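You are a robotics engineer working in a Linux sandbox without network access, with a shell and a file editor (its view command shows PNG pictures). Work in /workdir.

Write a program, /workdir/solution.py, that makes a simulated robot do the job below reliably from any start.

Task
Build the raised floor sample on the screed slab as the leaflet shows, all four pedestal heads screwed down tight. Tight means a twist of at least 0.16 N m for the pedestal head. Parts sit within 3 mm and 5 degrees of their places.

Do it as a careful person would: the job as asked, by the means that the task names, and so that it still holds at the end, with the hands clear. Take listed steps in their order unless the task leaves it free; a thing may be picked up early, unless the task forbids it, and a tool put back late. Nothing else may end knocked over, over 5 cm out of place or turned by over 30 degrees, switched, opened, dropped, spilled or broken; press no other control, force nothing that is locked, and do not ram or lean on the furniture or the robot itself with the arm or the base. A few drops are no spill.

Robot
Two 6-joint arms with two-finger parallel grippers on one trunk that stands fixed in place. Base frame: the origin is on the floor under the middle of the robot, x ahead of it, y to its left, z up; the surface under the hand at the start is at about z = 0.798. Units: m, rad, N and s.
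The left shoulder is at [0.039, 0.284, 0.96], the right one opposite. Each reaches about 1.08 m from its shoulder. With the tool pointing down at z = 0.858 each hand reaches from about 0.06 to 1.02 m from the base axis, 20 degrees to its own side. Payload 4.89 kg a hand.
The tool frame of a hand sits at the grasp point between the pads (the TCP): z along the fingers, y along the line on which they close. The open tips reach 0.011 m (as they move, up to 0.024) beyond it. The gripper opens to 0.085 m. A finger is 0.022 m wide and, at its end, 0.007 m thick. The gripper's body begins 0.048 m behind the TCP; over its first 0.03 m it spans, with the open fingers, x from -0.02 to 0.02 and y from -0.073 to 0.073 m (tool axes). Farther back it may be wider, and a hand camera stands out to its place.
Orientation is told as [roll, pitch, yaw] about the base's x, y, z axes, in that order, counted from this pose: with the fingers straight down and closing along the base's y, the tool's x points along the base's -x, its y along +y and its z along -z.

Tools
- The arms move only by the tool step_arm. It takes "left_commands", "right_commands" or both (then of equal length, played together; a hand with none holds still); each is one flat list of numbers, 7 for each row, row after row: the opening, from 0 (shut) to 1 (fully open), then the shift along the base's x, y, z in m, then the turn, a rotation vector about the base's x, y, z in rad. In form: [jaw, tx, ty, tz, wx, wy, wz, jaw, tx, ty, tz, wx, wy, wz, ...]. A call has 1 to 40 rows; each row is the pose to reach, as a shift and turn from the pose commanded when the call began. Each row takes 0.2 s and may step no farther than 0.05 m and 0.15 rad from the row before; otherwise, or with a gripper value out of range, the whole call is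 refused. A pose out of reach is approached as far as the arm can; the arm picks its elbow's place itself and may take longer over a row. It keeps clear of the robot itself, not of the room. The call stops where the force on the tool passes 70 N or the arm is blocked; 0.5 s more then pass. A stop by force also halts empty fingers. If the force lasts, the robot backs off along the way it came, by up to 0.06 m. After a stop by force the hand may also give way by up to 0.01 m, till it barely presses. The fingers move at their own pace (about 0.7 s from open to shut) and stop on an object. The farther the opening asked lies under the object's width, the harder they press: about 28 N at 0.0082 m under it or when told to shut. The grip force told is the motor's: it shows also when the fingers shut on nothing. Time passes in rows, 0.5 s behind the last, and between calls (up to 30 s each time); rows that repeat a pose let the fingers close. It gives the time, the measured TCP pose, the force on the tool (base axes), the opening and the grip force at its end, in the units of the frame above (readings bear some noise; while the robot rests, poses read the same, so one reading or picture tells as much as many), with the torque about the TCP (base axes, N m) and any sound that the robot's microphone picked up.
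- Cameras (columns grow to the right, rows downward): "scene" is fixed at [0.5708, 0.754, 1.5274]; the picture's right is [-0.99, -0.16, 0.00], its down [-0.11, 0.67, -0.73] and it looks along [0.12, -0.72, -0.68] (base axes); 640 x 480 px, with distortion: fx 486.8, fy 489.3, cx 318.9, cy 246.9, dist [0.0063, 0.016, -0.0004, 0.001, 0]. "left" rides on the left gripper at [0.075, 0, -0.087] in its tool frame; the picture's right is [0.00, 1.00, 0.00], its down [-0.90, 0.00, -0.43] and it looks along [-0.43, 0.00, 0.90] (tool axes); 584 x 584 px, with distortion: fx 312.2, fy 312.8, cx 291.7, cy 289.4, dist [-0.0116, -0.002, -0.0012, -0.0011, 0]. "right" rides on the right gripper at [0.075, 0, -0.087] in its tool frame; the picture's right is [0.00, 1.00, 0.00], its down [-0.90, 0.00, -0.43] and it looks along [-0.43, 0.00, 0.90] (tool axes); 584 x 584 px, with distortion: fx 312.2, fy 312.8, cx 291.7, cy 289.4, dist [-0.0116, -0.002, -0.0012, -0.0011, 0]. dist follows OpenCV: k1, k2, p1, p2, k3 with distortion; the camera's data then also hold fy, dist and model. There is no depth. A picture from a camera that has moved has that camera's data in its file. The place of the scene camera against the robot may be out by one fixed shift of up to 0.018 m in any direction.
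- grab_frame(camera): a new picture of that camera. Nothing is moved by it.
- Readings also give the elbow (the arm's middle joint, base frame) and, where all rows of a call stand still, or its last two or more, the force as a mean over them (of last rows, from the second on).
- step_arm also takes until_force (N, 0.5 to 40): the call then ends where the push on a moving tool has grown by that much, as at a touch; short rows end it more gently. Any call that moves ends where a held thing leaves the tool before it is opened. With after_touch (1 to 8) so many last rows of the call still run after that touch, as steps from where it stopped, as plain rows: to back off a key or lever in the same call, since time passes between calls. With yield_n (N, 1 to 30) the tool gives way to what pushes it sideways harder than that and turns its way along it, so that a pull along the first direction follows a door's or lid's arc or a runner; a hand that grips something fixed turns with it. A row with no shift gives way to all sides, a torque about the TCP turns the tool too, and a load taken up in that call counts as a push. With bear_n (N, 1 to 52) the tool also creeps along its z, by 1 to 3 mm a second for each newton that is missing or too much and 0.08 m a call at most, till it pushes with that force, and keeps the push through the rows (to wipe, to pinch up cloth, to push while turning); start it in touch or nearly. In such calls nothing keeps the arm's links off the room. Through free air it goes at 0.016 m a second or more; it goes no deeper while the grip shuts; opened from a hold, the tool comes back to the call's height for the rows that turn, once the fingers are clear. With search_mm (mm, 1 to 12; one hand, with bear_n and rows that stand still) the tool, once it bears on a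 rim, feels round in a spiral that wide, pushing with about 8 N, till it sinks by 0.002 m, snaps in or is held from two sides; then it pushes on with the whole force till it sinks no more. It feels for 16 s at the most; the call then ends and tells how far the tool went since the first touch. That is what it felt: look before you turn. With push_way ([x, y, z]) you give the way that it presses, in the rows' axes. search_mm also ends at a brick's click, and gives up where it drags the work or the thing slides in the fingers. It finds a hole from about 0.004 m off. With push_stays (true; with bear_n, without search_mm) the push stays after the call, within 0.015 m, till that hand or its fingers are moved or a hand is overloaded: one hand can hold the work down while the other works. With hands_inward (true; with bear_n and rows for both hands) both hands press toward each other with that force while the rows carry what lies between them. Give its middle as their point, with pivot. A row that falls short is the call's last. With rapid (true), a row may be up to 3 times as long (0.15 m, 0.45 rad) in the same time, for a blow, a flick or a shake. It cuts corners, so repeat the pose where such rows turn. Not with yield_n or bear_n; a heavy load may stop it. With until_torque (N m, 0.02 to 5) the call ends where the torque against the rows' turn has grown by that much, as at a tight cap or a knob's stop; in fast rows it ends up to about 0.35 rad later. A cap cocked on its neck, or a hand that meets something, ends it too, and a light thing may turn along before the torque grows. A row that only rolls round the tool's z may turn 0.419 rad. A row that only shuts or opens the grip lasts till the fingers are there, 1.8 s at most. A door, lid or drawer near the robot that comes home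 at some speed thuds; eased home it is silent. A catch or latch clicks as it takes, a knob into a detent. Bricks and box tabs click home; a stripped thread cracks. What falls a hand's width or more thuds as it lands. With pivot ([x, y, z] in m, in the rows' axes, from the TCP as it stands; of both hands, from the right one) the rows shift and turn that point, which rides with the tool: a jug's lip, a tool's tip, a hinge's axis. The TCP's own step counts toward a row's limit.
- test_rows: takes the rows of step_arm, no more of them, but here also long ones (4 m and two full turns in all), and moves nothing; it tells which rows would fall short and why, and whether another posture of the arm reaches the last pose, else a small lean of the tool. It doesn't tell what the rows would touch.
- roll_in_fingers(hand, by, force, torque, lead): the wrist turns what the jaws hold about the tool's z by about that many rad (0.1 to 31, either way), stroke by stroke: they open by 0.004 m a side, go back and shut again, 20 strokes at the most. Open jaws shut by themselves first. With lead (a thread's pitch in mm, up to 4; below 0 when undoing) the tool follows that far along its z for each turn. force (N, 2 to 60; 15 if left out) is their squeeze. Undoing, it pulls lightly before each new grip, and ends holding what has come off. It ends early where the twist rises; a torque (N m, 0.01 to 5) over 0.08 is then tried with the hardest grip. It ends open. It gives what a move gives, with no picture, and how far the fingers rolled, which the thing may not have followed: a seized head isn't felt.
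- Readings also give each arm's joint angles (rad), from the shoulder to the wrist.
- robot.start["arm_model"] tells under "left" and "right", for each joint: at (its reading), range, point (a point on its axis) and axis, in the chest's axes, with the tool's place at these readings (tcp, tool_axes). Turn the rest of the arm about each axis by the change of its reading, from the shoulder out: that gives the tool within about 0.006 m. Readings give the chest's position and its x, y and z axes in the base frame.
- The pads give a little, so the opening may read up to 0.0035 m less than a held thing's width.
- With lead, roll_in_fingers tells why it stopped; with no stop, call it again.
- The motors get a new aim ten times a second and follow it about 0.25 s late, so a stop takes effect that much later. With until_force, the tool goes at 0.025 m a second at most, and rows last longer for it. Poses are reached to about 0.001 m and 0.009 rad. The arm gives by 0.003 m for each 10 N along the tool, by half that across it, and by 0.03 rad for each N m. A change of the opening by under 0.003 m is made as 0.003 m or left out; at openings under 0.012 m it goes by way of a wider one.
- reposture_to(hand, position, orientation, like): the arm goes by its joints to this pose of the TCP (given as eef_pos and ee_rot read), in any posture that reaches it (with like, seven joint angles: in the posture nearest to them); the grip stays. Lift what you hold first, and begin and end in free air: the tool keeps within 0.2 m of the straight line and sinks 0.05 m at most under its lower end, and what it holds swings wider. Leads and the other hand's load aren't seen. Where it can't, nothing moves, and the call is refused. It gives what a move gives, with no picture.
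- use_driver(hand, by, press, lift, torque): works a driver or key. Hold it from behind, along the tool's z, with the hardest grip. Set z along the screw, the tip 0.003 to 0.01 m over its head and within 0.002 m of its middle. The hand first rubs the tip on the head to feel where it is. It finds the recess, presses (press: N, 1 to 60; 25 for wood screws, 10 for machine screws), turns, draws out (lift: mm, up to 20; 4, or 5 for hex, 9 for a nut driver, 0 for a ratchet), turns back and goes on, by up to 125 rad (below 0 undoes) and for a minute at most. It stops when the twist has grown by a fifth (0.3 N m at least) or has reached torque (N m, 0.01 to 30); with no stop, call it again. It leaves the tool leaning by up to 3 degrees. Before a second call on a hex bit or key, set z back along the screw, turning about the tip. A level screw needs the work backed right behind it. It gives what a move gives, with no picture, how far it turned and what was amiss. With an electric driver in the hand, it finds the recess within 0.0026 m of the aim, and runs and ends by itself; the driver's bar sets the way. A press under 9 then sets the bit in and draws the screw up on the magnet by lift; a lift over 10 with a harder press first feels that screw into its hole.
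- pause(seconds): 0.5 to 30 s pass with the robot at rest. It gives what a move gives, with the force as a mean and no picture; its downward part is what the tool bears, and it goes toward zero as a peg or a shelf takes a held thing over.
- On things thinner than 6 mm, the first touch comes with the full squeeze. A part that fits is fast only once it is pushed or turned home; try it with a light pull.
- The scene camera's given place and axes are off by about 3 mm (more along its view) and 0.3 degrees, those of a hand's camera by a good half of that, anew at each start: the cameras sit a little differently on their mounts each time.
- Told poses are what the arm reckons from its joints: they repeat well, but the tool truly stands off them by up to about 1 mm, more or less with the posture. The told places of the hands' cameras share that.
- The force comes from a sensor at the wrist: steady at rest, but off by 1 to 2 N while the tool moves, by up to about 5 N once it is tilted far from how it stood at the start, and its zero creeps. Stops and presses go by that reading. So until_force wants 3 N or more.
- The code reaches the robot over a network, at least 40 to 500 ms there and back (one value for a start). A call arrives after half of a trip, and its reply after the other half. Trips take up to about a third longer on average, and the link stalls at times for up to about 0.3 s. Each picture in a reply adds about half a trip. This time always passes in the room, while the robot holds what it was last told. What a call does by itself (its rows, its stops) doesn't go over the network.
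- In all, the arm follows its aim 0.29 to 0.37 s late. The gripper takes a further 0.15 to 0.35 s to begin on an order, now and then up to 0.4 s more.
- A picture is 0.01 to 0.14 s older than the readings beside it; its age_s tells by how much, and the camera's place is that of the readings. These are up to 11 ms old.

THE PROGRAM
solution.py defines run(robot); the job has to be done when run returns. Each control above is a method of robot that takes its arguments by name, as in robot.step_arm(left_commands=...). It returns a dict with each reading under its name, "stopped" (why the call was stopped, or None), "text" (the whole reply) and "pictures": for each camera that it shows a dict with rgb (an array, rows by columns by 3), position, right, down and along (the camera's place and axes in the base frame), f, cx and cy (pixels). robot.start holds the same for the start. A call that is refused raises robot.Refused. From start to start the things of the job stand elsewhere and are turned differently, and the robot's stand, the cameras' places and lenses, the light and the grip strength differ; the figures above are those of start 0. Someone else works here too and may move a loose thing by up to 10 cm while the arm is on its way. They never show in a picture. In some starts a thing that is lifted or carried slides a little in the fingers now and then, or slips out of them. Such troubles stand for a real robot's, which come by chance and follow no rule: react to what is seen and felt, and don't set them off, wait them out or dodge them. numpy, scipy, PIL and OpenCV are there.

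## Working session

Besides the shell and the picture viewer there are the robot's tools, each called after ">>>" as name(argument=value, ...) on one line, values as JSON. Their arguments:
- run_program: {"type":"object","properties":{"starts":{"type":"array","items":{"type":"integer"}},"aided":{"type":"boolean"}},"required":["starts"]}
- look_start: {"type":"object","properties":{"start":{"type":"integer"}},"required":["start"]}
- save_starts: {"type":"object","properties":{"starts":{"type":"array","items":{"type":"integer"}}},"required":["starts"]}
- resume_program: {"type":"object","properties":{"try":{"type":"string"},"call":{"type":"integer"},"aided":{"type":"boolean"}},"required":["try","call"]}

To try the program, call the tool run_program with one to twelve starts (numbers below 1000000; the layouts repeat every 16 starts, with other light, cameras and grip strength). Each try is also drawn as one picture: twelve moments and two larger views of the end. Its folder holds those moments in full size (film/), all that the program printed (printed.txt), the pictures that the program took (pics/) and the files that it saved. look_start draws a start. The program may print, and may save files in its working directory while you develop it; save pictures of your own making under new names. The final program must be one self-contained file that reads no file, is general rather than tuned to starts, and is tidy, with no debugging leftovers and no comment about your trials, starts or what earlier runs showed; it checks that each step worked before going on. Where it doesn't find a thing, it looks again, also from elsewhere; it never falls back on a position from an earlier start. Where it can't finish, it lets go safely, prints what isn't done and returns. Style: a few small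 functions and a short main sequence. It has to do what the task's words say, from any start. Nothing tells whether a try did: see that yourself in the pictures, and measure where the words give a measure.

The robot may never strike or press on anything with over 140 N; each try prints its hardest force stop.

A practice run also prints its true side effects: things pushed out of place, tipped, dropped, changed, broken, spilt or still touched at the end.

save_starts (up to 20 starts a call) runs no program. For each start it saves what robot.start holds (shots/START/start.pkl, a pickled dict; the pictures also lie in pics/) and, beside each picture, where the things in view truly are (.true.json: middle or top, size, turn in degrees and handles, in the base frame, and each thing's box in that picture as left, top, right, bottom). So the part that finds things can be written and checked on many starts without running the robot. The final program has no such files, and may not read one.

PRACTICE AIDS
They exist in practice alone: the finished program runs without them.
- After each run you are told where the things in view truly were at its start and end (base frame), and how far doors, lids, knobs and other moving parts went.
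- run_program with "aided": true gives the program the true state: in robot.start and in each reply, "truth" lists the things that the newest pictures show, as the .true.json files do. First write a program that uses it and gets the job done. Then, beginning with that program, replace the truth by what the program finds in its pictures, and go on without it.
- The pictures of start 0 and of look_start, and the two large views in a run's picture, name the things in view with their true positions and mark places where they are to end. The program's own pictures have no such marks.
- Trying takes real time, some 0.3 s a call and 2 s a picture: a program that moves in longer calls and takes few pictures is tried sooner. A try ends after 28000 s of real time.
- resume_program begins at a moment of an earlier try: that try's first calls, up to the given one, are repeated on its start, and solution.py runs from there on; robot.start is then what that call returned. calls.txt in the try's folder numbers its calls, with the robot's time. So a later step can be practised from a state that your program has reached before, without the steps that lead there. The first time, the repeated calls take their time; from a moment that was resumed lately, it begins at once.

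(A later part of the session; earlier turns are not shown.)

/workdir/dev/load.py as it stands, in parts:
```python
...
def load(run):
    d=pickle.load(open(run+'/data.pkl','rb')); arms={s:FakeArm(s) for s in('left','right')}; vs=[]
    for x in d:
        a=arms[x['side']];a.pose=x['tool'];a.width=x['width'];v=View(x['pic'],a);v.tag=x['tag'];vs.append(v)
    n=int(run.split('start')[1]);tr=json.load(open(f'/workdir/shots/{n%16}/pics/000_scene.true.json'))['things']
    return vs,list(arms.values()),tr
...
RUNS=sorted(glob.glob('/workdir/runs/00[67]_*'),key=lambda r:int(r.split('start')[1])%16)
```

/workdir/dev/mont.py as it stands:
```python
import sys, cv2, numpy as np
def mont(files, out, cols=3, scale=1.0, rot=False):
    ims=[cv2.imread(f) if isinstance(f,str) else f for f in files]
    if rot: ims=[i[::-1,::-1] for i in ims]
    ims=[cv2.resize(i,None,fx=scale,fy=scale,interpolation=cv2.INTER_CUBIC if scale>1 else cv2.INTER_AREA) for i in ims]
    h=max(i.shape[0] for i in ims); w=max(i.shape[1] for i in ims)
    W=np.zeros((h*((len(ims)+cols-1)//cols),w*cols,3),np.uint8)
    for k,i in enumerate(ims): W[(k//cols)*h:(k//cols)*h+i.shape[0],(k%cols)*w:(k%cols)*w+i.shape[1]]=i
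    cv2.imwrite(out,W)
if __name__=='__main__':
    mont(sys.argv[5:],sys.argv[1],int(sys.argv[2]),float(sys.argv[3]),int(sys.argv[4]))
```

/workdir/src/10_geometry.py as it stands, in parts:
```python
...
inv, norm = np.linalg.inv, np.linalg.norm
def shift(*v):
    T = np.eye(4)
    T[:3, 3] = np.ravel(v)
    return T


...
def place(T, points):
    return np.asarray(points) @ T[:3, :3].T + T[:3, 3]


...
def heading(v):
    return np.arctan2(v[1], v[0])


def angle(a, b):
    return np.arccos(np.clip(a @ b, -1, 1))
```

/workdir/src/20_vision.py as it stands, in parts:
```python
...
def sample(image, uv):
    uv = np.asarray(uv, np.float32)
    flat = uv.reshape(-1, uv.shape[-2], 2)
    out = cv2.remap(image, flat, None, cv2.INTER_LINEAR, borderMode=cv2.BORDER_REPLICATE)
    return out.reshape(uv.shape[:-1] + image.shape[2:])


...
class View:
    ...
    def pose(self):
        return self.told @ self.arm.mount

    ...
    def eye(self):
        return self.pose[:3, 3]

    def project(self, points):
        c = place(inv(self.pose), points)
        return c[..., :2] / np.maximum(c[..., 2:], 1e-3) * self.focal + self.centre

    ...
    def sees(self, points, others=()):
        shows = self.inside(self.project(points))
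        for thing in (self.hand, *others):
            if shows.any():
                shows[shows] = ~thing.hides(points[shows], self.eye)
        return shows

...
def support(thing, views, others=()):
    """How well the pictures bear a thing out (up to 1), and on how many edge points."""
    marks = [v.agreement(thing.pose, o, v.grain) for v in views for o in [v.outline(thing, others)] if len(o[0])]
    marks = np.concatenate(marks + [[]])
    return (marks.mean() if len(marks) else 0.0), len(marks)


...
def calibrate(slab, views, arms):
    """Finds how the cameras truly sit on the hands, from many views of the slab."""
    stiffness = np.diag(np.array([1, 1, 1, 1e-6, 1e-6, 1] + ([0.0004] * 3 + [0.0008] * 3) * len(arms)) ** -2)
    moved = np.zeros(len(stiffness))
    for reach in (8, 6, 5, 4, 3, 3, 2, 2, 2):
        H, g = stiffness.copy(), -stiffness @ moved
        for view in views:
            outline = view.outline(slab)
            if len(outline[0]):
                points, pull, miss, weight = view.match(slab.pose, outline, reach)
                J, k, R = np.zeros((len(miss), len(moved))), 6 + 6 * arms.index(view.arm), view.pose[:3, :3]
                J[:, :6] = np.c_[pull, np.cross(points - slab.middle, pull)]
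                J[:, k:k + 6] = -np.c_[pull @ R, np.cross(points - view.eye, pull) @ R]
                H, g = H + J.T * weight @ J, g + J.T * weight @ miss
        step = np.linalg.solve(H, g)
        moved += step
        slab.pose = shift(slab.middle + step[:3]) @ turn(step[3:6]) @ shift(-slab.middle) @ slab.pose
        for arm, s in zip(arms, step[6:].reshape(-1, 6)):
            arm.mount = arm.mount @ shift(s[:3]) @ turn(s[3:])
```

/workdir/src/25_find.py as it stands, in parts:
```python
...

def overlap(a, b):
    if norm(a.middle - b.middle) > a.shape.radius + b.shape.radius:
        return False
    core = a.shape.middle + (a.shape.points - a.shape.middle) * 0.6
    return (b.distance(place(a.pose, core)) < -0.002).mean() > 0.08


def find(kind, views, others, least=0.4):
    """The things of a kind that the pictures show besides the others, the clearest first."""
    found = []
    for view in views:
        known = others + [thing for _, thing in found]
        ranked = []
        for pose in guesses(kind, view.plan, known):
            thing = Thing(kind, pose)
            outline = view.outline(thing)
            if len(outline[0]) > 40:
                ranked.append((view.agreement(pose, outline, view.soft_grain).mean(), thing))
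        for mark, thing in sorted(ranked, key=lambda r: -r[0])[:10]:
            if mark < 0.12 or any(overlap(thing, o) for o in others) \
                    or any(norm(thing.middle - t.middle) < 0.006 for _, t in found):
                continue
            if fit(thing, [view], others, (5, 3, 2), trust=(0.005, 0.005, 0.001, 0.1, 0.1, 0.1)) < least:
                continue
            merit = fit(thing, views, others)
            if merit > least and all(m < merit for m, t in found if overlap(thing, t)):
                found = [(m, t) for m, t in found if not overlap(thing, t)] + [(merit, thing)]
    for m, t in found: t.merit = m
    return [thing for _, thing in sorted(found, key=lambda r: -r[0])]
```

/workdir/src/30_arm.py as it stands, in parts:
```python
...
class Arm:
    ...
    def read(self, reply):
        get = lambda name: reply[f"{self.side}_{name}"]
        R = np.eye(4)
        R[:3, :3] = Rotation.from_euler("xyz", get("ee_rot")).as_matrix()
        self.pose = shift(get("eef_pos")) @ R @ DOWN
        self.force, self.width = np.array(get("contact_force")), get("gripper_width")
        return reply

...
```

View /workdir/my/a.png

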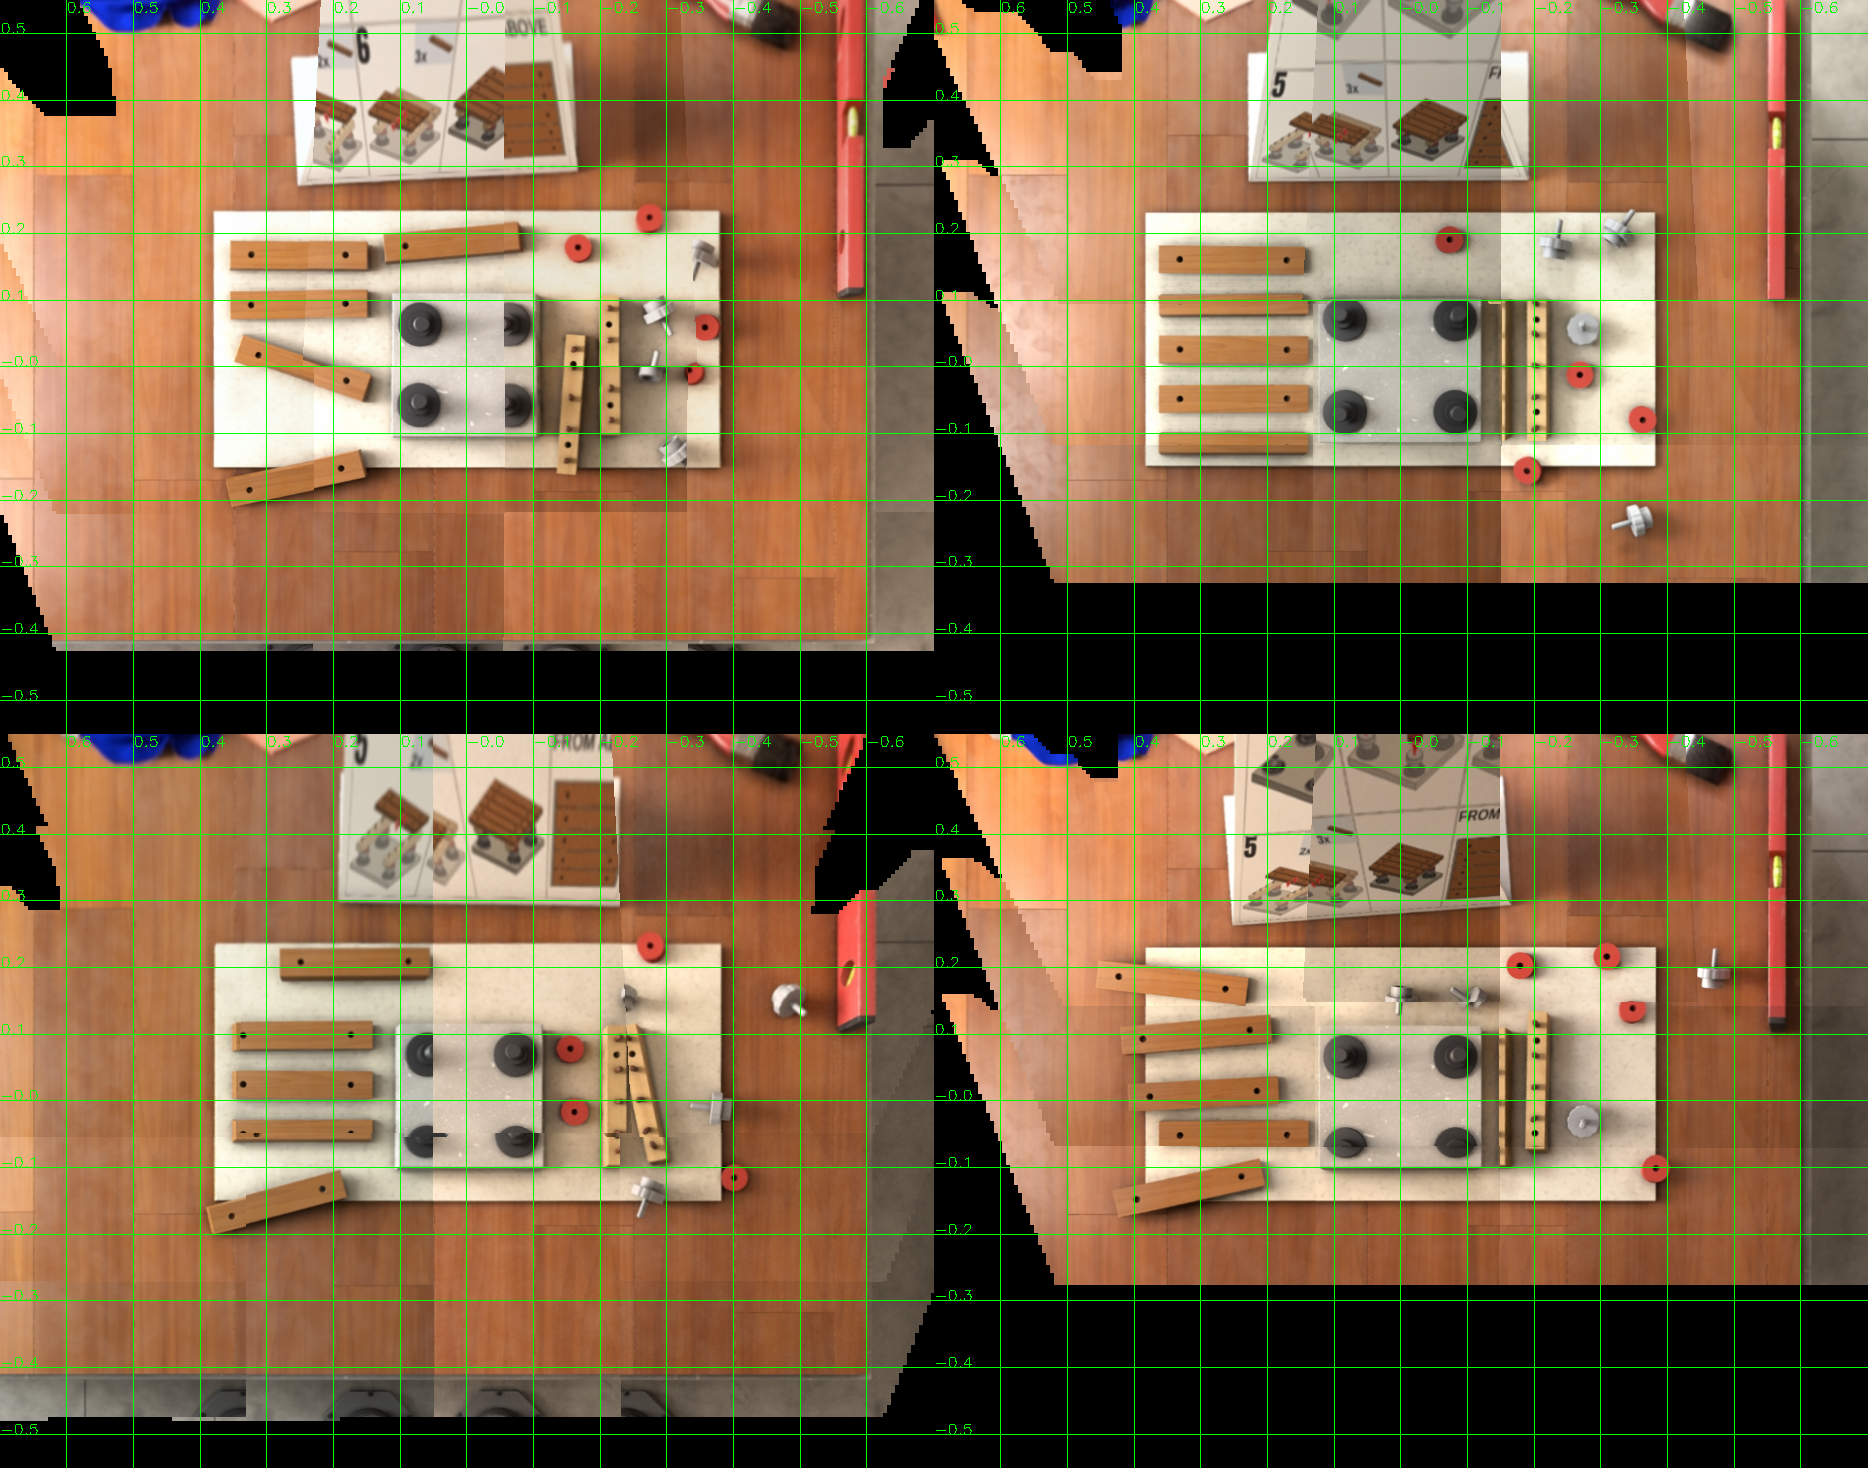

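```bash
cd /workdir && cat > src/15_shapes.py <<'EOF'
# ---------------------------------------------------------------- shapes

def box(x, y, z):
    """A block between these limits (mm); a single number stands for minus to plus."""
    lo, hi = np.array([(-v, v) if np.isscalar(v) else sorted(v) for v in (x, y, z)]).T / 1000
    return "box", (lo + hi) / 2, (hi - lo) / 2


def rod(radius, z0, z1, x=0, y=0, form="rod"):
    """An upright cylinder (mm)."""
    return form, np.array([x, y, (z0 + z1) / 2]) / 1000, np.array([radius, radius, (z1 - z0) / 2]) / 1000


def hole(radius, z0, z1, x=0):
    return rod(radius, z0, z1, x, form="hole")


def edges(solid, spacing):
    """Points along the edges of a block or cylinder, and the edges' directions."""
    form, centre, half = solid
    if form == "box":
        for axis, a, b in product(range(3), (-1, 1), (-1, 1)):
            n = int(2 * half[axis] / spacing) + 1
            corner = np.c_[(np.arange(n) + 0.5) / n * 2 - 1, np.full(n, a), np.full(n, b)]
            yield centre + np.roll(corner, axis, 1) * half, np.tile(np.eye(3)[axis], (n, 1))
    else:
        a = np.linspace(0, 2 * np.pi, int(10 + 6 * half[0] / spacing), endpoint=False)
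        for end in (-1, 1):
            yield centre + np.c_[np.cos(a), np.sin(a), 0 * a + end] * half, np.c_[-np.sin(a), np.cos(a), 0 * a]


def surface(solid, spacing):
    """Points all over a block or cylinder."""
    form, centre, half = solid
    grid = np.stack(np.meshgrid(*(np.linspace(-1, 1, int(2 * h / spacing) + 2) for h in half)), -1).reshape(-1, 3)
    grid = grid[np.abs(grid).max(1) == 1]
    if form == "rod":
        grid[:, :2] *= (np.abs(grid[:, :2]).max(1) / (norm(grid[:, :2], axis=1) + 1e-9))[:, None]
    return centre + grid * half


class Shape:
    """A body of blocks and cylinders."""

    def __init__(self, solids, spacing):
        self.solids, self.spacing = solids, spacing
        full = [s for s in solids if s[0] != "hole"]
        self.round = np.array([s[0] == "rod" for s in full])
        self.centres, self.halves = (np.array([s[k] for s in full]) for k in (1, 2))
        lo, hi = (self.centres - self.halves).min(0), (self.centres + self.halves).max(0)
        self.middle, self.radius, self.height = (lo + hi) / 2, norm(hi - lo) / 2, hi[2]
        self.points, self.tangents = (np.vstack(v) for v in zip(*(e for s in solids for e in edges(s, spacing))))
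        self.core = self.middle + (self.points - self.middle) * 0.6
        self.patches = [surface(s, spacing) for s in full]
        self.skin = np.vstack(self.patches)

    def joined(self, other, T):
        """This shape with another one set square on it."""
        added = [(form, place(T, centre), np.abs(T[:3, :3]) @ half) for form, centre, half in other.solids]
        return Shape(self.solids + added, self.spacing)

    def outline(self, eye):
        """Points and directions of the edges that show from there."""
        points, tangents = [self.points], [self.tangents]
        for centre, half in zip(self.centres[self.round], self.halves[self.round]):
            sight = eye - centre
            n = int(half[2] / 0.0015) + 1
            along = ((np.arange(n) + 0.5) / n * 2 - 1)[:, None] * Z
            for side in (-1, 1):
                a = heading(sight) + side * np.arccos(min(1, half[0] / (norm(sight[:2]) + 1e-9)))
                points.append(centre + (along + [np.cos(a), np.sin(a), 0]) * half)
                tangents.append(np.tile(Z, (n, 1)))
        points, tangents = np.vstack(points), np.vstack(tangents)
        shows = ~self.hides(points, eye, -0.0001)
        return points[shows], tangents[shows]

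    def hides(self, points, eye, margin):
        """Which points lie behind the body, grown by a margin."""
        start, half = points[:, None] - self.centres, self.halves + margin
        way = (eye - points)[:, None] + 1e-9
        a, b = (-half - start) / way, (half - start) / way
        enter, leave = np.minimum(a, b).max(2), np.maximum(a, b).min(2)
        s, w = start[..., :2], way[..., :2]
        ww, sw = (w * w).sum(2), (s * w).sum(2)
        root = np.sqrt(np.maximum(sw * sw - ww * ((s * s).sum(2) - half[:, 0] ** 2), 0))
        enter = np.where(self.round, np.maximum(enter, (-sw - root) / ww), enter)
        leave = np.where(self.round, np.minimum(leave, (-sw + root) / ww), leave)
        return (np.minimum(leave, 1) > np.maximum(enter, 0)).any(1)

    def distance(self, points):
        d = np.abs(points[:, None] - self.centres)
        d[:, self.round, 0], d[:, self.round, 1] = norm(d[:, self.round, :2], axis=2), 0
        d -= self.halves
        return (norm(np.maximum(d, 0), axis=2) + np.minimum(d.max(2), 0)).min(1)


STUDS = [(x, y) for x in (63, -63) for y in (75, -75)]      # mm from the slab's middle
PEGS = [84, 42, 0, -42, -84]                                # mm along a batten
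SHAPES = {
    "slab": Shape([box(106, 112, (0, 20.5))]
                  + [rod(r, z0, z1, x, y) for x, y in STUDS
                     for r, z0, z1 in ((30, 20.5, 25), (15, 25, 37.5), (8.8, 37.5, 49.5))], 0.006),
    "head": Shape([rod(15.3, 0, 13), rod(21.4, 13, 25.7), rod(3.9, 25.7, 53), hole(10, 0, 13)], 0.003),
    "pad": Shape([rod(19, 0, 12), hole(4.6, 0, 12)], 0.003),
    "batten": Shape([box(103, 13, (0, 24))] + [rod(3.9, 24, 38, x) for x in PEGS]
                    + [hole(4.6, 0, 24, x) for x in (-63, 63)], 0.005),
    "board": Shape([box(105, 19.5, (0, 15))] + [hole(4.6, 0, 15, x) for x in (-75, 75)], 0.005),
    "mat": Shape([box(190, 380, (-1000 * MAT_THICKNESS, 0))], 0.02),
    # what the hands keep off, from the mat's middle: the leaflet's easel, the tools and the table's ends
    "surrounds": Shape([box((220 + 20 * k, 700), 290, (-9, 25 + 40 * k)) for k in range(7)]
                       + [box((340, 700), 900, (-9, 100)), box((-700, -410), 900, (-9, 20)),
                          box(700, (-540, -900), (-9, 65)), box(700, (620, 900), (-9, 20))], 0.1),
}


def tip_reach(opening):
    """How far the finger tips stand beyond the TCP."""
    return np.sqrt(0.0575 ** 2 - (opening / 2 - 0.0055) ** 2) - 0.033


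@lru_cache(None)
def gripper(opening_mm):
    """The gripper in its tool frame."""
    y, tip = opening_mm / 2, 1000 * tip_reach(opening_mm / 1000)
    finger = [(11, (y, y + 7.5), (tip - 14, tip)),
              (11, (y, y + 14), (tip - 38, tip - 14)),
              (14, (y + 2, y + 22), (tip - 50, tip - 32)),
              (20, (y - 3, y + 31), (tip - 62, tip - 44)),
              (20, (min(y - 3, 14), max(y + 31, 68)), (-105, tip - 62))]
    return Shape([box(x, (s * y0, s * y1), z) for x, (y0, y1), z in finger for s in (-1, 1)]
                 + [box(20, 30, (-105, -48)), rod(42, -190, -72)], 0.007)


# the camera on its strut and the block across from it, with some room to spare
FITTINGS = Shape([box((35, 103), 20, (-128, -76)), box((-63, -35), 22, (-124, -70))], 0.007)


class Thing:
    """A shape at a pose in the base frame."""

    def __init__(self, kind, pose, shape=None):
        self.kind, self.pose, self.shape = kind, pose, shape or SHAPES[kind]

    @property
    def middle(self):
        return place(self.pose, self.shape.middle)

    @property
    def axis(self):
        return self.pose[:3, 2]

    @property
    def skin(self):
        return place(self.pose, self.shape.skin)

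    def distance(self, points):
        return self.shape.distance(place(inv(self.pose), np.atleast_2d(points)))

    def hides(self, points, eye, margin=0.0015):
        T = inv(self.pose)
        return self.shape.hides(place(T, points), place(T, eye), margin)

    def overlaps(self, other):
        return (norm(self.middle - other.middle) < self.shape.radius + other.shape.radius
                and (other.distance(place(self.pose, self.shape.core)) < -0.002).mean() > 0.08)


EOF
python - <<'EOF'
import re
p='/workdir/src/25_find.py';s=open(p).read()
a=s.index('def overlap(a, b)');b=s.index('def find(')
s=s[:a]+s[b:]
s=re.sub(r'overlap\((\w+), (\w+)\)',r'\1.overlaps(\2)',s)
open(p,'w').write(s)
p='/workdir/src/20_vision.py';s=open(p).read()
s=s.replace("np.array([1, 1, 1, 1e-6, 1e-6, 1] +","np.array([1, 1, 1e-6, 1e-6, 1e-6, 1] +")
open(p,'w').write(s)
EOF
cat > dev/t5.py <<'EOF'
exec(open('dev/load.py').read())
cv2.setNumThreads(1)
NAME={'slab':'slab','head':'head','pad':'pad','batten':'batten','board':'floorboard'}
def colour(t,vs,others):
    out=[]
    for v in vs:
        P=place(t.pose,t.shape.core[::3]);P=P[v.sees(P,others)]
        if len(P)>10: out.append(np.median(np.log(np.maximum(sample(v.image,v.project(P)[None])[0],0)+10),0))
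    if not out: return '-'
    o=np.array(out);r,g,b=o.T
    return f'warm {np.median(r-b):.2f}({(r-b).min():.2f},{(r-b).max():.2f}) red {np.median(r-2*g+b):.2f}({(r-2*g+b).min():.2f}) L {o.mean():.1f}'
for k in map(int,sys.argv[1:]):
    run=RUNS[k];vs,arms,tr=load(run);sv=[v for v in vs if v.tag=='survey'];t0=time.time()
    c=[t for t in tr if 'slab' in t['name']][0]['centre']
    slab=Thing('slab',shift(c[0],c[1],.807));calibrate(slab,vs,arms);mat=Thing('mat',slab.pose@shift(.04,0,0));things=[slab,Thing('surrounds',mat.pose)]
    print(run,'mat',support(mat,sv,[slab]),'slab',colour(slab,sv[:6],[]),colour(slab,sv[6:],[]))
    for kind in('batten','board','pad','head'):
        t1=time.time();f=find(kind,sv,things,0.25);T=[t for t in tr if NAME[kind] in t['name']]
        used=set()
        for t in f:
            d=[norm(t.middle-x['centre']) for x in T];j=int(np.argmin(d));P=t.skin;gap=min((P[:,2]-.798).min(),mat.distance(P).min())
            if d[j]<.02: used.add(j);w=f"ok {d[j]*1000:.1f}mm {np.degrees(angle(t.axis,Z))-T[j]['tilt']:.0f}deg"
            else: w=f'FALSE {(t.middle-slab.pose[:3,3]).round(2)}'
            print(f'  {k} {kind} {t.merit:.2f} n={support(t,sv,things)[1]} gap {gap*1000:.1f} {colour(t,sv,things)} {w}')
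        print(f'  {k} {kind} {time.time()-t1:.0f}s',''.join(f" MISS{x['centre']}" for j,x in enumerate(T) if j not in used),flush=True);things+=f[:len(T)]
EOF
export OMP_NUM_THREADS=1; (python dev/t5.py 0 1 2 3 4 5 6 7 > my/o1 2>&1 &  python dev/t5.py 8 9 10 11 12 13 14 15 > my/o2 2>&1; wait); cat my/o1 my/o2 | grep -E "slab|MISS|FALSE|Error|line" | cut -c1-170 | head -120
```

```text
/workdir/runs/006_start16 mat (np.float64(0.8177817388473169), 605) slab warm 0.10(0.09,0.15) red 0.01(-0.00) L 5.1 warm 0.17(0.15,0.18) red -0.01(-0.01) L 5.3
  0 board 0.31 n=335 gap 11.0 warm 0.12(0.10,0.19) red 0.00(-0.01) L 5.1 FALSE [-0.07 -0.    0.02]
  0 board 0.28 n=787 gap -0.6 warm 0.85(0.30,1.10) red 0.55(0.12) L 4.8 FALSE [ 0.11 -0.37  0.01]
  0 board 0.26 n=683 gap 2.8 warm 0.29(0.23,0.36) red -0.04(-0.06) L 5.1 FALSE [-0.14 -0.22  0.02]
  0 head 0.38 n=504 gap -4.4 warm 0.30(0.20,0.30) red -0.01(-0.02) L 5.2 FALSE [ 0.19 -0.09  0.01]
  0 head 0.38 n=812 gap -3.2 warm 0.35(0.22,0.97) red -0.04(-0.06) L 4.8 FALSE [-0.15 -0.21  0.02]
  0 head 0.35 n=528 gap -4.4 warm 0.13(0.10,0.40) red -0.04(-0.04) L 5.4 FALSE [0.22 0.07 0.02]
  0 head 0.35 n=561 gap -4.4 warm 0.16(0.12,0.19) red -0.05(-0.06) L 5.4 FALSE [ 0.19 -0.15  0.01]
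  0 head 0.34 n=614 gap -4.5 warm 0.04(0.03,0.61) red -0.03(-0.04) L 5.5 FALSE [0.11 0.37 0.02]
  0 head 0.33 n=682 gap -4.3 warm 0.23(0.15,0.74) red -0.05(-0.06) L 5.1 FALSE [-0.1  -0.36  0.01]
  0 head 0.31 n=600 gap -2.9 warm 0.22(0.17,0.22) red -0.03(-0.04) L 5.4 FALSE [ 0.19 -0.12  0.01]
  0 head 0.29 n=778 gap -2.9 warm 0.31(0.18,0.83) red -0.03(-0.03) L 4.9 FALSE [-0.15  0.11  0.02]
  0 head 0.28 n=609 gap -3.2 warm 0.10(0.00,0.83) red 0.01(-0.03) L 5.3 FALSE [-0.15  0.36  0.02]
  0 head 0.26 n=673 gap -2.6 warm 0.53(0.31,0.87) red -0.01(-0.05) L 4.9 FALSE [-0.15 -0.35  0.02]
  0 head 0.25 n=741 gap -4.4 warm 0.27(0.20,0.28) red -0.04(-0.05) L 5.3 FALSE [ 0.01 -0.36  0.01]
/workdir/runs/007_start17 mat (np.float64(0.8256099398988864), 612) slab warm 0.07(0.06,0.08) red -0.02(-0.02) L 5.1 warm 0.07(0.06,0.07) red -0.02(-0.02) L 5.2
  1 board 0.31 n=445 gap 6.2 warm 0.07(0.07,0.07) red -0.02(-0.03) L 5.2 FALSE [-0.09 -0.02  0.02]
  1 head 0.45 n=797 gap -4.4 warm 0.13(0.13,0.47) red -0.05(-0.05) L 5.4 FALSE [0.07 0.37 0.02]
  1 head 0.44 n=697 gap -4.3 warm 0.12(0.12,0.31) red -0.04(-0.05) L 5.4 FALSE [-0.    0.37  0.02]
  1 head 0.39 n=866 gap -3.5 warm 0.18(0.14,0.80) red -0.04(-0.06) L 4.9 FALSE [-0.15  0.13  0.02]
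  1 head 0.35 n=741 gap -0.1 warm 0.41(0.16,0.73) red 0.02(-0.06) L 4.7 FALSE [-0.16  0.22  0.02]
  1 head 0.35 n=781 gap -4.4 warm 0.15(0.14,0.15) red -0.06(-0.07) L 5.3 FALSE [-0.13 -0.36  0.01]
  1 head 0.34 n=882 gap -3.7 warm 0.17(0.14,0.85) red -0.04(-0.06) L 4.9 FALSE [-0.15 -0.16  0.02]
  1 head 0.30 n=611 gap -3.7 warm 0.31(0.12,0.81) red -0.00(-0.04) L 5.1 FALSE [-0.15  0.35  0.02]
  1 head 0.30 n=519 gap -4.3 warm 0.13(0.12,0.13) red -0.04(-0.04) L 5.2 FALSE [-0.1   0.29  0.01]
  1 head 0.29 n=492 gap -4.5 warm 0.11(0.10,0.36) red -0.05(-0.05) L 5.4 FALSE [0.22 0.36 0.02]
  1 head 0.28 n=858 gap -4.5 warm 0.17(0.16,0.21) red -0.05(-0.06) L 5.1 FALSE [-0.13 -0.16  0.01]
  1 head 0.25 n=787 gap -4.5 warm 0.15(0.09,0.16) red -0.05(-0.06) L 5.4 FALSE [0.19 0.1  0.01]
/workdir/runs/007_start18 mat (np.float64(0.8336304716647749), 608) slab warm 0.15(0.15,0.19) red -0.05(-0.06) L 5.1 warm 0.19(0.19,0.19) red -0.03(-0.04) L 5.3
  2 head 0.37 n=738 gap -4.0 warm 0.28(0.26,0.96) red -0.07(-0.08) L 5.1 FALSE [ 0.12 -0.37  0.02]
  2 head 0.35 n=543 gap -4.3 warm 0.25(0.22,0.28) red -0.07(-0.08) L 5.2 FALSE [-0.03  0.27  0.01]
  2 head 0.34 n=693 gap -4.3 warm 0.19(0.17,0.52) red -0.09(-0.14) L 5.4 FALSE [0.22 0.19 0.02]
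  2 head 0.33 n=708 gap -3.0 warm 0.60(0.34,0.89) red -0.01(-0.07) L 4.7 FALSE [-0.15 -0.34  0.02]
  2 head 0.32 n=856 gap -3.4 warm 0.25(0.17,0.89) red -0.08(-0.13) L 5.1 FALSE [-0.15 -0.03  0.02]
  2 head 0.32 n=815 gap -2.9 warm 0.29(0.22,0.88) red -0.06(-0.08) L 4.9 FALSE [-0.15  0.13  0.02]
  2 head 0.30 n=615 gap -4.4 warm 0.28(0.24,0.45) red -0.05(-0.08) L 5.2 FALSE [-0.03  0.19  0.01]
  2 head 0.27 n=631 gap -2.8 warm 0.56(0.29,0.99) red -0.02(-0.07) L 5.0 FALSE [-0.15 -0.17  0.02]
/workdir/runs/007_start19 mat (np.float64(0.9135809622534986), 492) slab warm 0.08(0.08,0.09) red -0.03(-0.03) L 5.2 warm 0.05(0.03,0.07) red -0.03(-0.03) L 5.5
  3 board 0.37 n=97 gap -15.3 - FALSE [-0.08 -0.01 -0.01]
  3 board 0.33 n=529 gap 18.9 warm 0.36(0.27,0.53) red -0.08(-0.16) L 4.9 FALSE [-0.01 -0.2   0.03]
  3 board 0.29 n=587 gap 16.8 warm 0.34(0.32,0.42) red -0.07(-0.10) L 4.6 FALSE [-0.01 -0.17  0.03]
  3 head 0.43 n=231 gap -1.8 warm 0.13(0.13,0.13) red -0.04(-0.04) L 5.2 FALSE [-0.13  0.35  0.02]
  3 head 0.27 n=608 gap -3.4 warm 0.43(0.15,0.73) red -0.01(-0.07) L 5.0 FALSE [-0.11 -0.38  0.02]
  3 head 0.25 n=694 gap -3.4 warm 0.44(0.11,0.76) red -0.02(-0.09) L 5.1 FALSE [-0.04 -0.38  0.02]
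/workdir/runs/006_start4 mat (np.float64(0.8548354650651266), 562) slab warm 0.14(0.13,0.17) red 0.01(0.00) L 5.2 warm 0.02(0.02,0.02) red -0.01(-0.01) L 5.2
  4 board 0.32 n=943 gap 15.4 warm 0.52(0.15,0.64) red -0.13(-0.14) L 5.0 FALSE [ 0.18 -0.04  0.03]
  4 head 0.39 n=639 gap -4.5 warm 0.19(0.11,0.56) red -0.02(-0.09) L 5.4 FALSE [0.11 0.37 0.02]
  4 head 0.35 n=615 gap -3.1 warm 0.35(0.14,0.78) red 0.01(-0.08) L 5.3 FALSE [0.05 0.37 0.02]
  4 head 0.28 n=368 gap -3.5 warm 0.47(0.45,0.48) red 0.12(0.12) L 5.0 FALSE [-0.15  0.36  0.02]
  4 head 0.28 n=470 gap -4.4 warm 0.12(0.11,0.13) red -0.03(-0.04) L 5.3 FALSE [-0.13 -0.36  0.02]
  4 head 0.27 n=554 gap -4.5 warm 0.19(0.15,0.69) red -0.01(-0.06) L 5.4 FALSE [-0.    0.37  0.02]
/workdir/runs/007_start21 mat (np.float64(0.8487557072915091), 567) slab warm 0.13(0.13,0.14) red -0.04(-0.05) L 5.2 warm 0.13(0.13,0.13) red -0.02(-0.02) L 5.3
  5 board 0.51 n=379 gap 17.4 warm 0.20(0.15,0.21) red -0.07(-0.07) L 5.3 FALSE [-0.13  0.06  0.03]
  5 board 0.37 n=577 gap 17.1 warm 0.48(0.33,0.56) red -0.11(-0.16) L 4.9 FALSE [ 0.01 -0.22  0.03]
  5 board 0.29 n=688 gap 21.5 warm 0.58(0.46,0.61) red -0.15(-0.20) L 5.0 FALSE [-0.01 -0.15  0.03]
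  5 board 0.28 n=485 gap -27.5 warm 0.36(0.35,0.39) red -0.06(-0.07) L 4.7 FALSE [ 0.02 -0.22 -0.02]
  5 head 0.44 n=346 gap -4.5 warm 0.29(0.21,0.36) red -0.03(-0.08) L 5.1 FALSE [-0.12  0.14  0.02]
  5 head 0.32 n=409 gap -4.4 warm 0.20(0.19,0.21) red -0.06(-0.07) L 5.4 FALSE [-0.12 -0.35  0.02]
  5 head 0.31 n=809 gap -4.5 warm 0.20(0.18,0.21) red -0.06(-0.06) L 5.4 FALSE [ 0.   -0.36  0.01]
  5 head 0.27 n=274 gap -4.5 warm 0.17(0.16,0.17) red -0.08(-0.08) L 5.5 FALSE [-0.09  0.36  0.02]
  5 head 0.26 n=340 gap -2.3 warm 0.74(0.65,0.82) red 0.05(0.03) L 4.6 FALSE [-0.16  0.21  0.02]
/workdir/runs/007_start22 mat (np.float64(0.8071961257082159), 669) slab warm 0.19(0.18,0.20) red -0.00(-0.01) L 5.1 warm 0.18(0.12,0.18) red -0.01(-0.02) L 5.2
  6 board 0.25 n=816 gap -4.5 warm 0.29(0.26,0.42) red -0.01(-0.03) L 5.1 FALSE [ 0.18 -0.2   0.  ]
  6 head 0.45 n=729 gap -4.0 warm 0.29(0.27,0.43) red -0.04(-0.05) L 5.1 FALSE [ 0.21 -0.16  0.01]
  6 head 0.44 n=668 gap -4.4 warm 0.28(0.23,0.49) red -0.03(-0.03) L 5.1 FALSE [ 0.21 -0.1   0.01]
  6 head 0.39 n=780 gap -0.1 warm 0.27(0.21,0.37) red 0.01(-0.00) L 5.1 FALSE [0.25 0.12 0.02]
  6 head 0.37 n=703 gap 0.3 warm 0.21(0.21,0.24) red -0.01(-0.02) L 5.1 FALSE [ 0.25 -0.17  0.02]
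  6 head 0.35 n=712 gap -0.1 warm 0.21(0.21,0.22) red -0.02(-0.03) L 5.1 FALSE [ 0.25 -0.26  0.02]
  6 head 0.34 n=594 gap -4.5 warm 0.21(0.07,0.26) red -0.06(-0.10) L 5.5 FALSE [-0.01  0.36  0.02]
  6 head 0.34 n=546 gap -4.3 warm 0.22(0.13,0.49) red -0.04(-0.05) L 5.4 FALSE [0.22 0.19 0.02]
  6 head 0.32 n=494 gap -4.4 warm 0.36(0.34,0.37) red -0.07(-0.07) L 4.8 FALSE [-0.13 -0.36  0.01]
  6 head 0.30 n=453 gap -4.5 warm 0.16(0.09,0.25) red -0.05(-0.09) L 5.5 FALSE [0.19 0.22 0.01]
  6 head 0.28 n=700 gap -2.4 warm 0.61(0.28,0.99) red -0.02(-0.09) L 4.8 FALSE [-0.15 -0.3   0.02]
  6 head 0.27 n=548 gap -0.7 warm 0.50(0.38,0.97) red -0.04(-0.04) L 4.5 FALSE [-0.02 -0.38  0.02]
  6 head 0.26 n=913 gap -4.5 warm 0.27(0.25,0.30) red -0.04(-0.06) L 5.2 FALSE [ 0.08 -0.36  0.02]
/workdir/runs/006_start7 mat (np.float64(0.8254005456077029), 695) slab warm 0.07(0.07,0.08) red -0.04(-0.05) L 5.2 warm 0.19(0.18,0.19) red -0.02(-0.02) L 5.3
  7 head 0.36 n=464 gap -4.5 warm 0.29(0.25,0.61) red -0.05(-0.05) L 5.1 FALSE [0.21 0.28 0.01]
  7 head 0.33 n=890 gap -1.4 warm 0.29(0.16,0.80) red -0.06(-0.08) L 4.9 FALSE [-0.15  0.14  0.02]
  7 head 0.32 n=594 gap -4.5 warm 0.25(0.25,0.93) red -0.04(-0.06) L 5.1 FALSE [ 0.19 -0.37  0.02]
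  7 head 0.28 n=636 gap -3.0 warm 0.19(0.14,0.79) red -0.06(-0.09) L 5.3 FALSE [ 0.2  -0.11  0.01]
  7 head 0.27 n=869 gap -2.3 warm 0.69(0.21,0.85) red -0.05(-0.10) L 4.4 FALSE [-0.15  0.18  0.02]
  7 head 0.26 n=805 gap -4.5 warm 0.15(0.14,0.21) red -0.07(-0.08) L 5.4 FALSE [-0.1   0.19  0.01]
  7 head 0.26 n=836 gap -2.7 warm 0.25(0.15,0.88) red -0.04(-0.08) L 5.1 FALSE [-0.16 -0.08  0.01]
  7 head 0.26 n=571 gap -4.5 warm 0.27(0.27,0.28) red -0.05(-0.05) L 5.3 FALSE [ 0.19 -0.34  0.01]
  7 head 0.25 n=776 gap -4.5 warm 0.28(0.28,0.28) red -0.05(-0.06) L 5.2 FALSE [-0.12 -0.34  0.02]
  7 head 0.25 n=599 gap -3.7 warm 0.38(0.15,0.67) red -0.03(-0.08) L 5.1 FALSE [0.2  0.04 0.01]
/workdir/runs/007_start24 mat (np.float64(0.8598368885000732), 523) slab warm 0.19(0.18,0.19) red -0.01(-0.01) L 5.2 warm 0.14(0.14,0.15) red 0.01(0.00) L 5.4
  8 board 0.38 n=514 gap 8.0 warm 0.68(0.47,0.85) red 0.03(-0.04) L 5.0 FALSE [0.07 0.3  0.02]
  8 board 0.27 n=535 gap 14.3 warm 0.74(0.53,0.94) red -0.01(-0.08) L 5.0 FALSE [0.   0.3  0.03]
  8 board 0.25 n=491 gap 17.6 warm 0.44(0.41,0.57) red -0.02(-0.06) L 4.4 FALSE [ 0.01 -0.17  0.03]
  8 head 0.50 n=403 gap -4.5 warm 0.37(0.34,0.40) red 0.02(0.01) L 4.8 FALSE [-0.12  0.21  0.02]
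  8 head 0.34 n=421 gap -4.3 warm 0.26(0.23,0.27) red -0.04(-0.06) L 5.4 FALSE [0.04 0.35 0.01]
  8 head 0.31 n=736 gap -4.0 warm 0.50(0.21,0.82) red 0.04(-0.01) L 4.7 FALSE [-0.04 -0.38  0.02]
  8 head 0.30 n=404 gap -4.5 warm 0.23(0.22,0.24) red -0.01(-0.01) L 5.3 FALSE [-0.12 -0.37  0.02]
/workdir/runs/007_start25 mat (np.float64(0.8118244782378896), 599) slab warm 0.20(0.20,0.25) red -0.01(-0.02) L 5.0 warm 0.09(0.03,0.09) red -0.02(-0.02) L 5.2
  9 head 0.38 n=664 gap -4.1 warm 0.28(0.17,0.29) red -0.04(-0.04) L 5.1 FALSE [-0.13  0.03  0.01]
  9 head 0.26 n=519 gap 0.2 warm 0.82(0.68,0.90) red 0.12(0.10) L 4.5 FALSE [-0.16  0.21  0.02]
  9 head 0.25 n=780 gap -0.9 warm 0.25(0.24,0.26) red -0.04(-0.04) L 5.3 FALSE [-0.11  0.27  0.02]
/workdir/runs/007_start26 mat (np.float64(0.786301896563976), 677) slab warm 0.12(0.11,0.15) red -0.02(-0.03) L 5.0 warm 0.13(0.13,0.18) red -0.02(-0.02) L 5.2
  10 batten 0.27 n=1637 gap -22.7 warm 0.61(0.47,0.66) red -0.17(-0.22) L 4.7 FALSE [ 0.22 -0.01 -0.01]
  10 board 0.63 n=650 gap -7.8 - FALSE [ 0.21 -0.   -0.  ]
  10 board 0.27 n=912 gap 4.4 warm 0.38(0.24,0.42) red 0.04(-0.08) L 4.7 FALSE [ 0.17 -0.15  0.02]
  10 board 0.25 n=756 gap 10.3 warm 0.33(0.18,0.60) red -0.02(-0.05) L 5.2 FALSE [-0.01  0.36  0.02]
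  10 head 0.36 n=767 gap -4.4 warm 0.18(0.17,0.72) red -0.05(-0.06) L 5.2 FALSE [0.18 0.37 0.02]
  10 head 0.26 n=533 gap -0.1 warm 0.82(0.67,0.87) red 0.07(0.05) L 4.6 FALSE [-0.16  0.02  0.02]
/workdir/runs/006_start11 mat (np.float64(0.7596284352125735), 611) slab warm 0.20(0.20,0.24) red -0.01(-0.03) L 5.1 warm 0.15(0.15,0.16) red -0.02(-0.02) L 5.3
  11 board 0.27 n=710 gap -4.5 warm 0.24(0.23,0.28) red -0.07(-0.08) L 5.2 FALSE [ 0.2  -0.21  0.  ]
  11 head 0.37 n=461 gap -4.5 warm 0.25(0.23,0.26) red -0.05(-0.06) L 5.4 FALSE [0.2  0.26 0.01]
  11 head 0.36 n=534 gap -4.5 warm 0.13(0.01,0.57) red -0.01(-0.08) L 5.5 FALSE [-0.02  0.37  0.01]
  11 head 0.34 n=677 gap -3.0 warm 0.31(0.26,0.32) red -0.03(-0.04) L 5.1 FALSE [-0.13  0.04  0.01]
  11 head 0.33 n=773 gap -4.4 warm 0.19(0.18,0.20) red -0.08(-0.08) L 5.4 FALSE [-0.13 -0.36  0.01]
  11 head 0.28 n=520 gap -2.7 warm 0.11(0.02,0.76) red -0.06(-0.11) L 5.4 FALSE [0.11 0.37 0.02]
  11 head 0.27 n=647 gap -0.8 warm 0.32(0.00,0.77) red 0.03(-0.07) L 5.4 FALSE [-0.08  0.37  0.02]
  11 head 0.26 n=527 gap -2.9 warm 0.28(0.23,0.57) red -0.06(-0.08) L 5.1 FALSE [0.22 0.01 0.02]
  11 head 0.26 n=530 gap -4.5 warm 0.26(0.26,0.28) red -0.06(-0.07) L 5.2 FALSE [ 0.19 -0.35  0.01]
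  11 head 0.26 n=631 gap -4.4 warm 0.24(0.23,0.28) red -0.08(-0.08) L 5.3 FALSE [ 0.19 -0.24  0.01]
/workdir/runs/007_start28 mat (np.float64(0.8660452795276545), 584) slab warm 0.15(0.14,0.15) red -0.05(-0.08) L 5.1 warm 0.14(0.14,0.15) red -0.02(-0.02) L 5.2
  12 board 0.32 n=644 gap 26.2 warm 0.58(0.49,0.63) red -0.15(-0.20) L 4.8 FALSE [-0.02 -0.15  0.04]
  12 board 0.29 n=418 gap -17.6 warm 0.38(0.29,0.87) red -0.08(-0.14) L 4.7 FALSE [ 0.09  0.09 -0.  ]
  12 head 0.27 n=696 gap -3.0 warm 0.20(0.19,0.20) red -0.09(-0.09) L 5.4 FALSE [-0.1   0.27  0.02]
```

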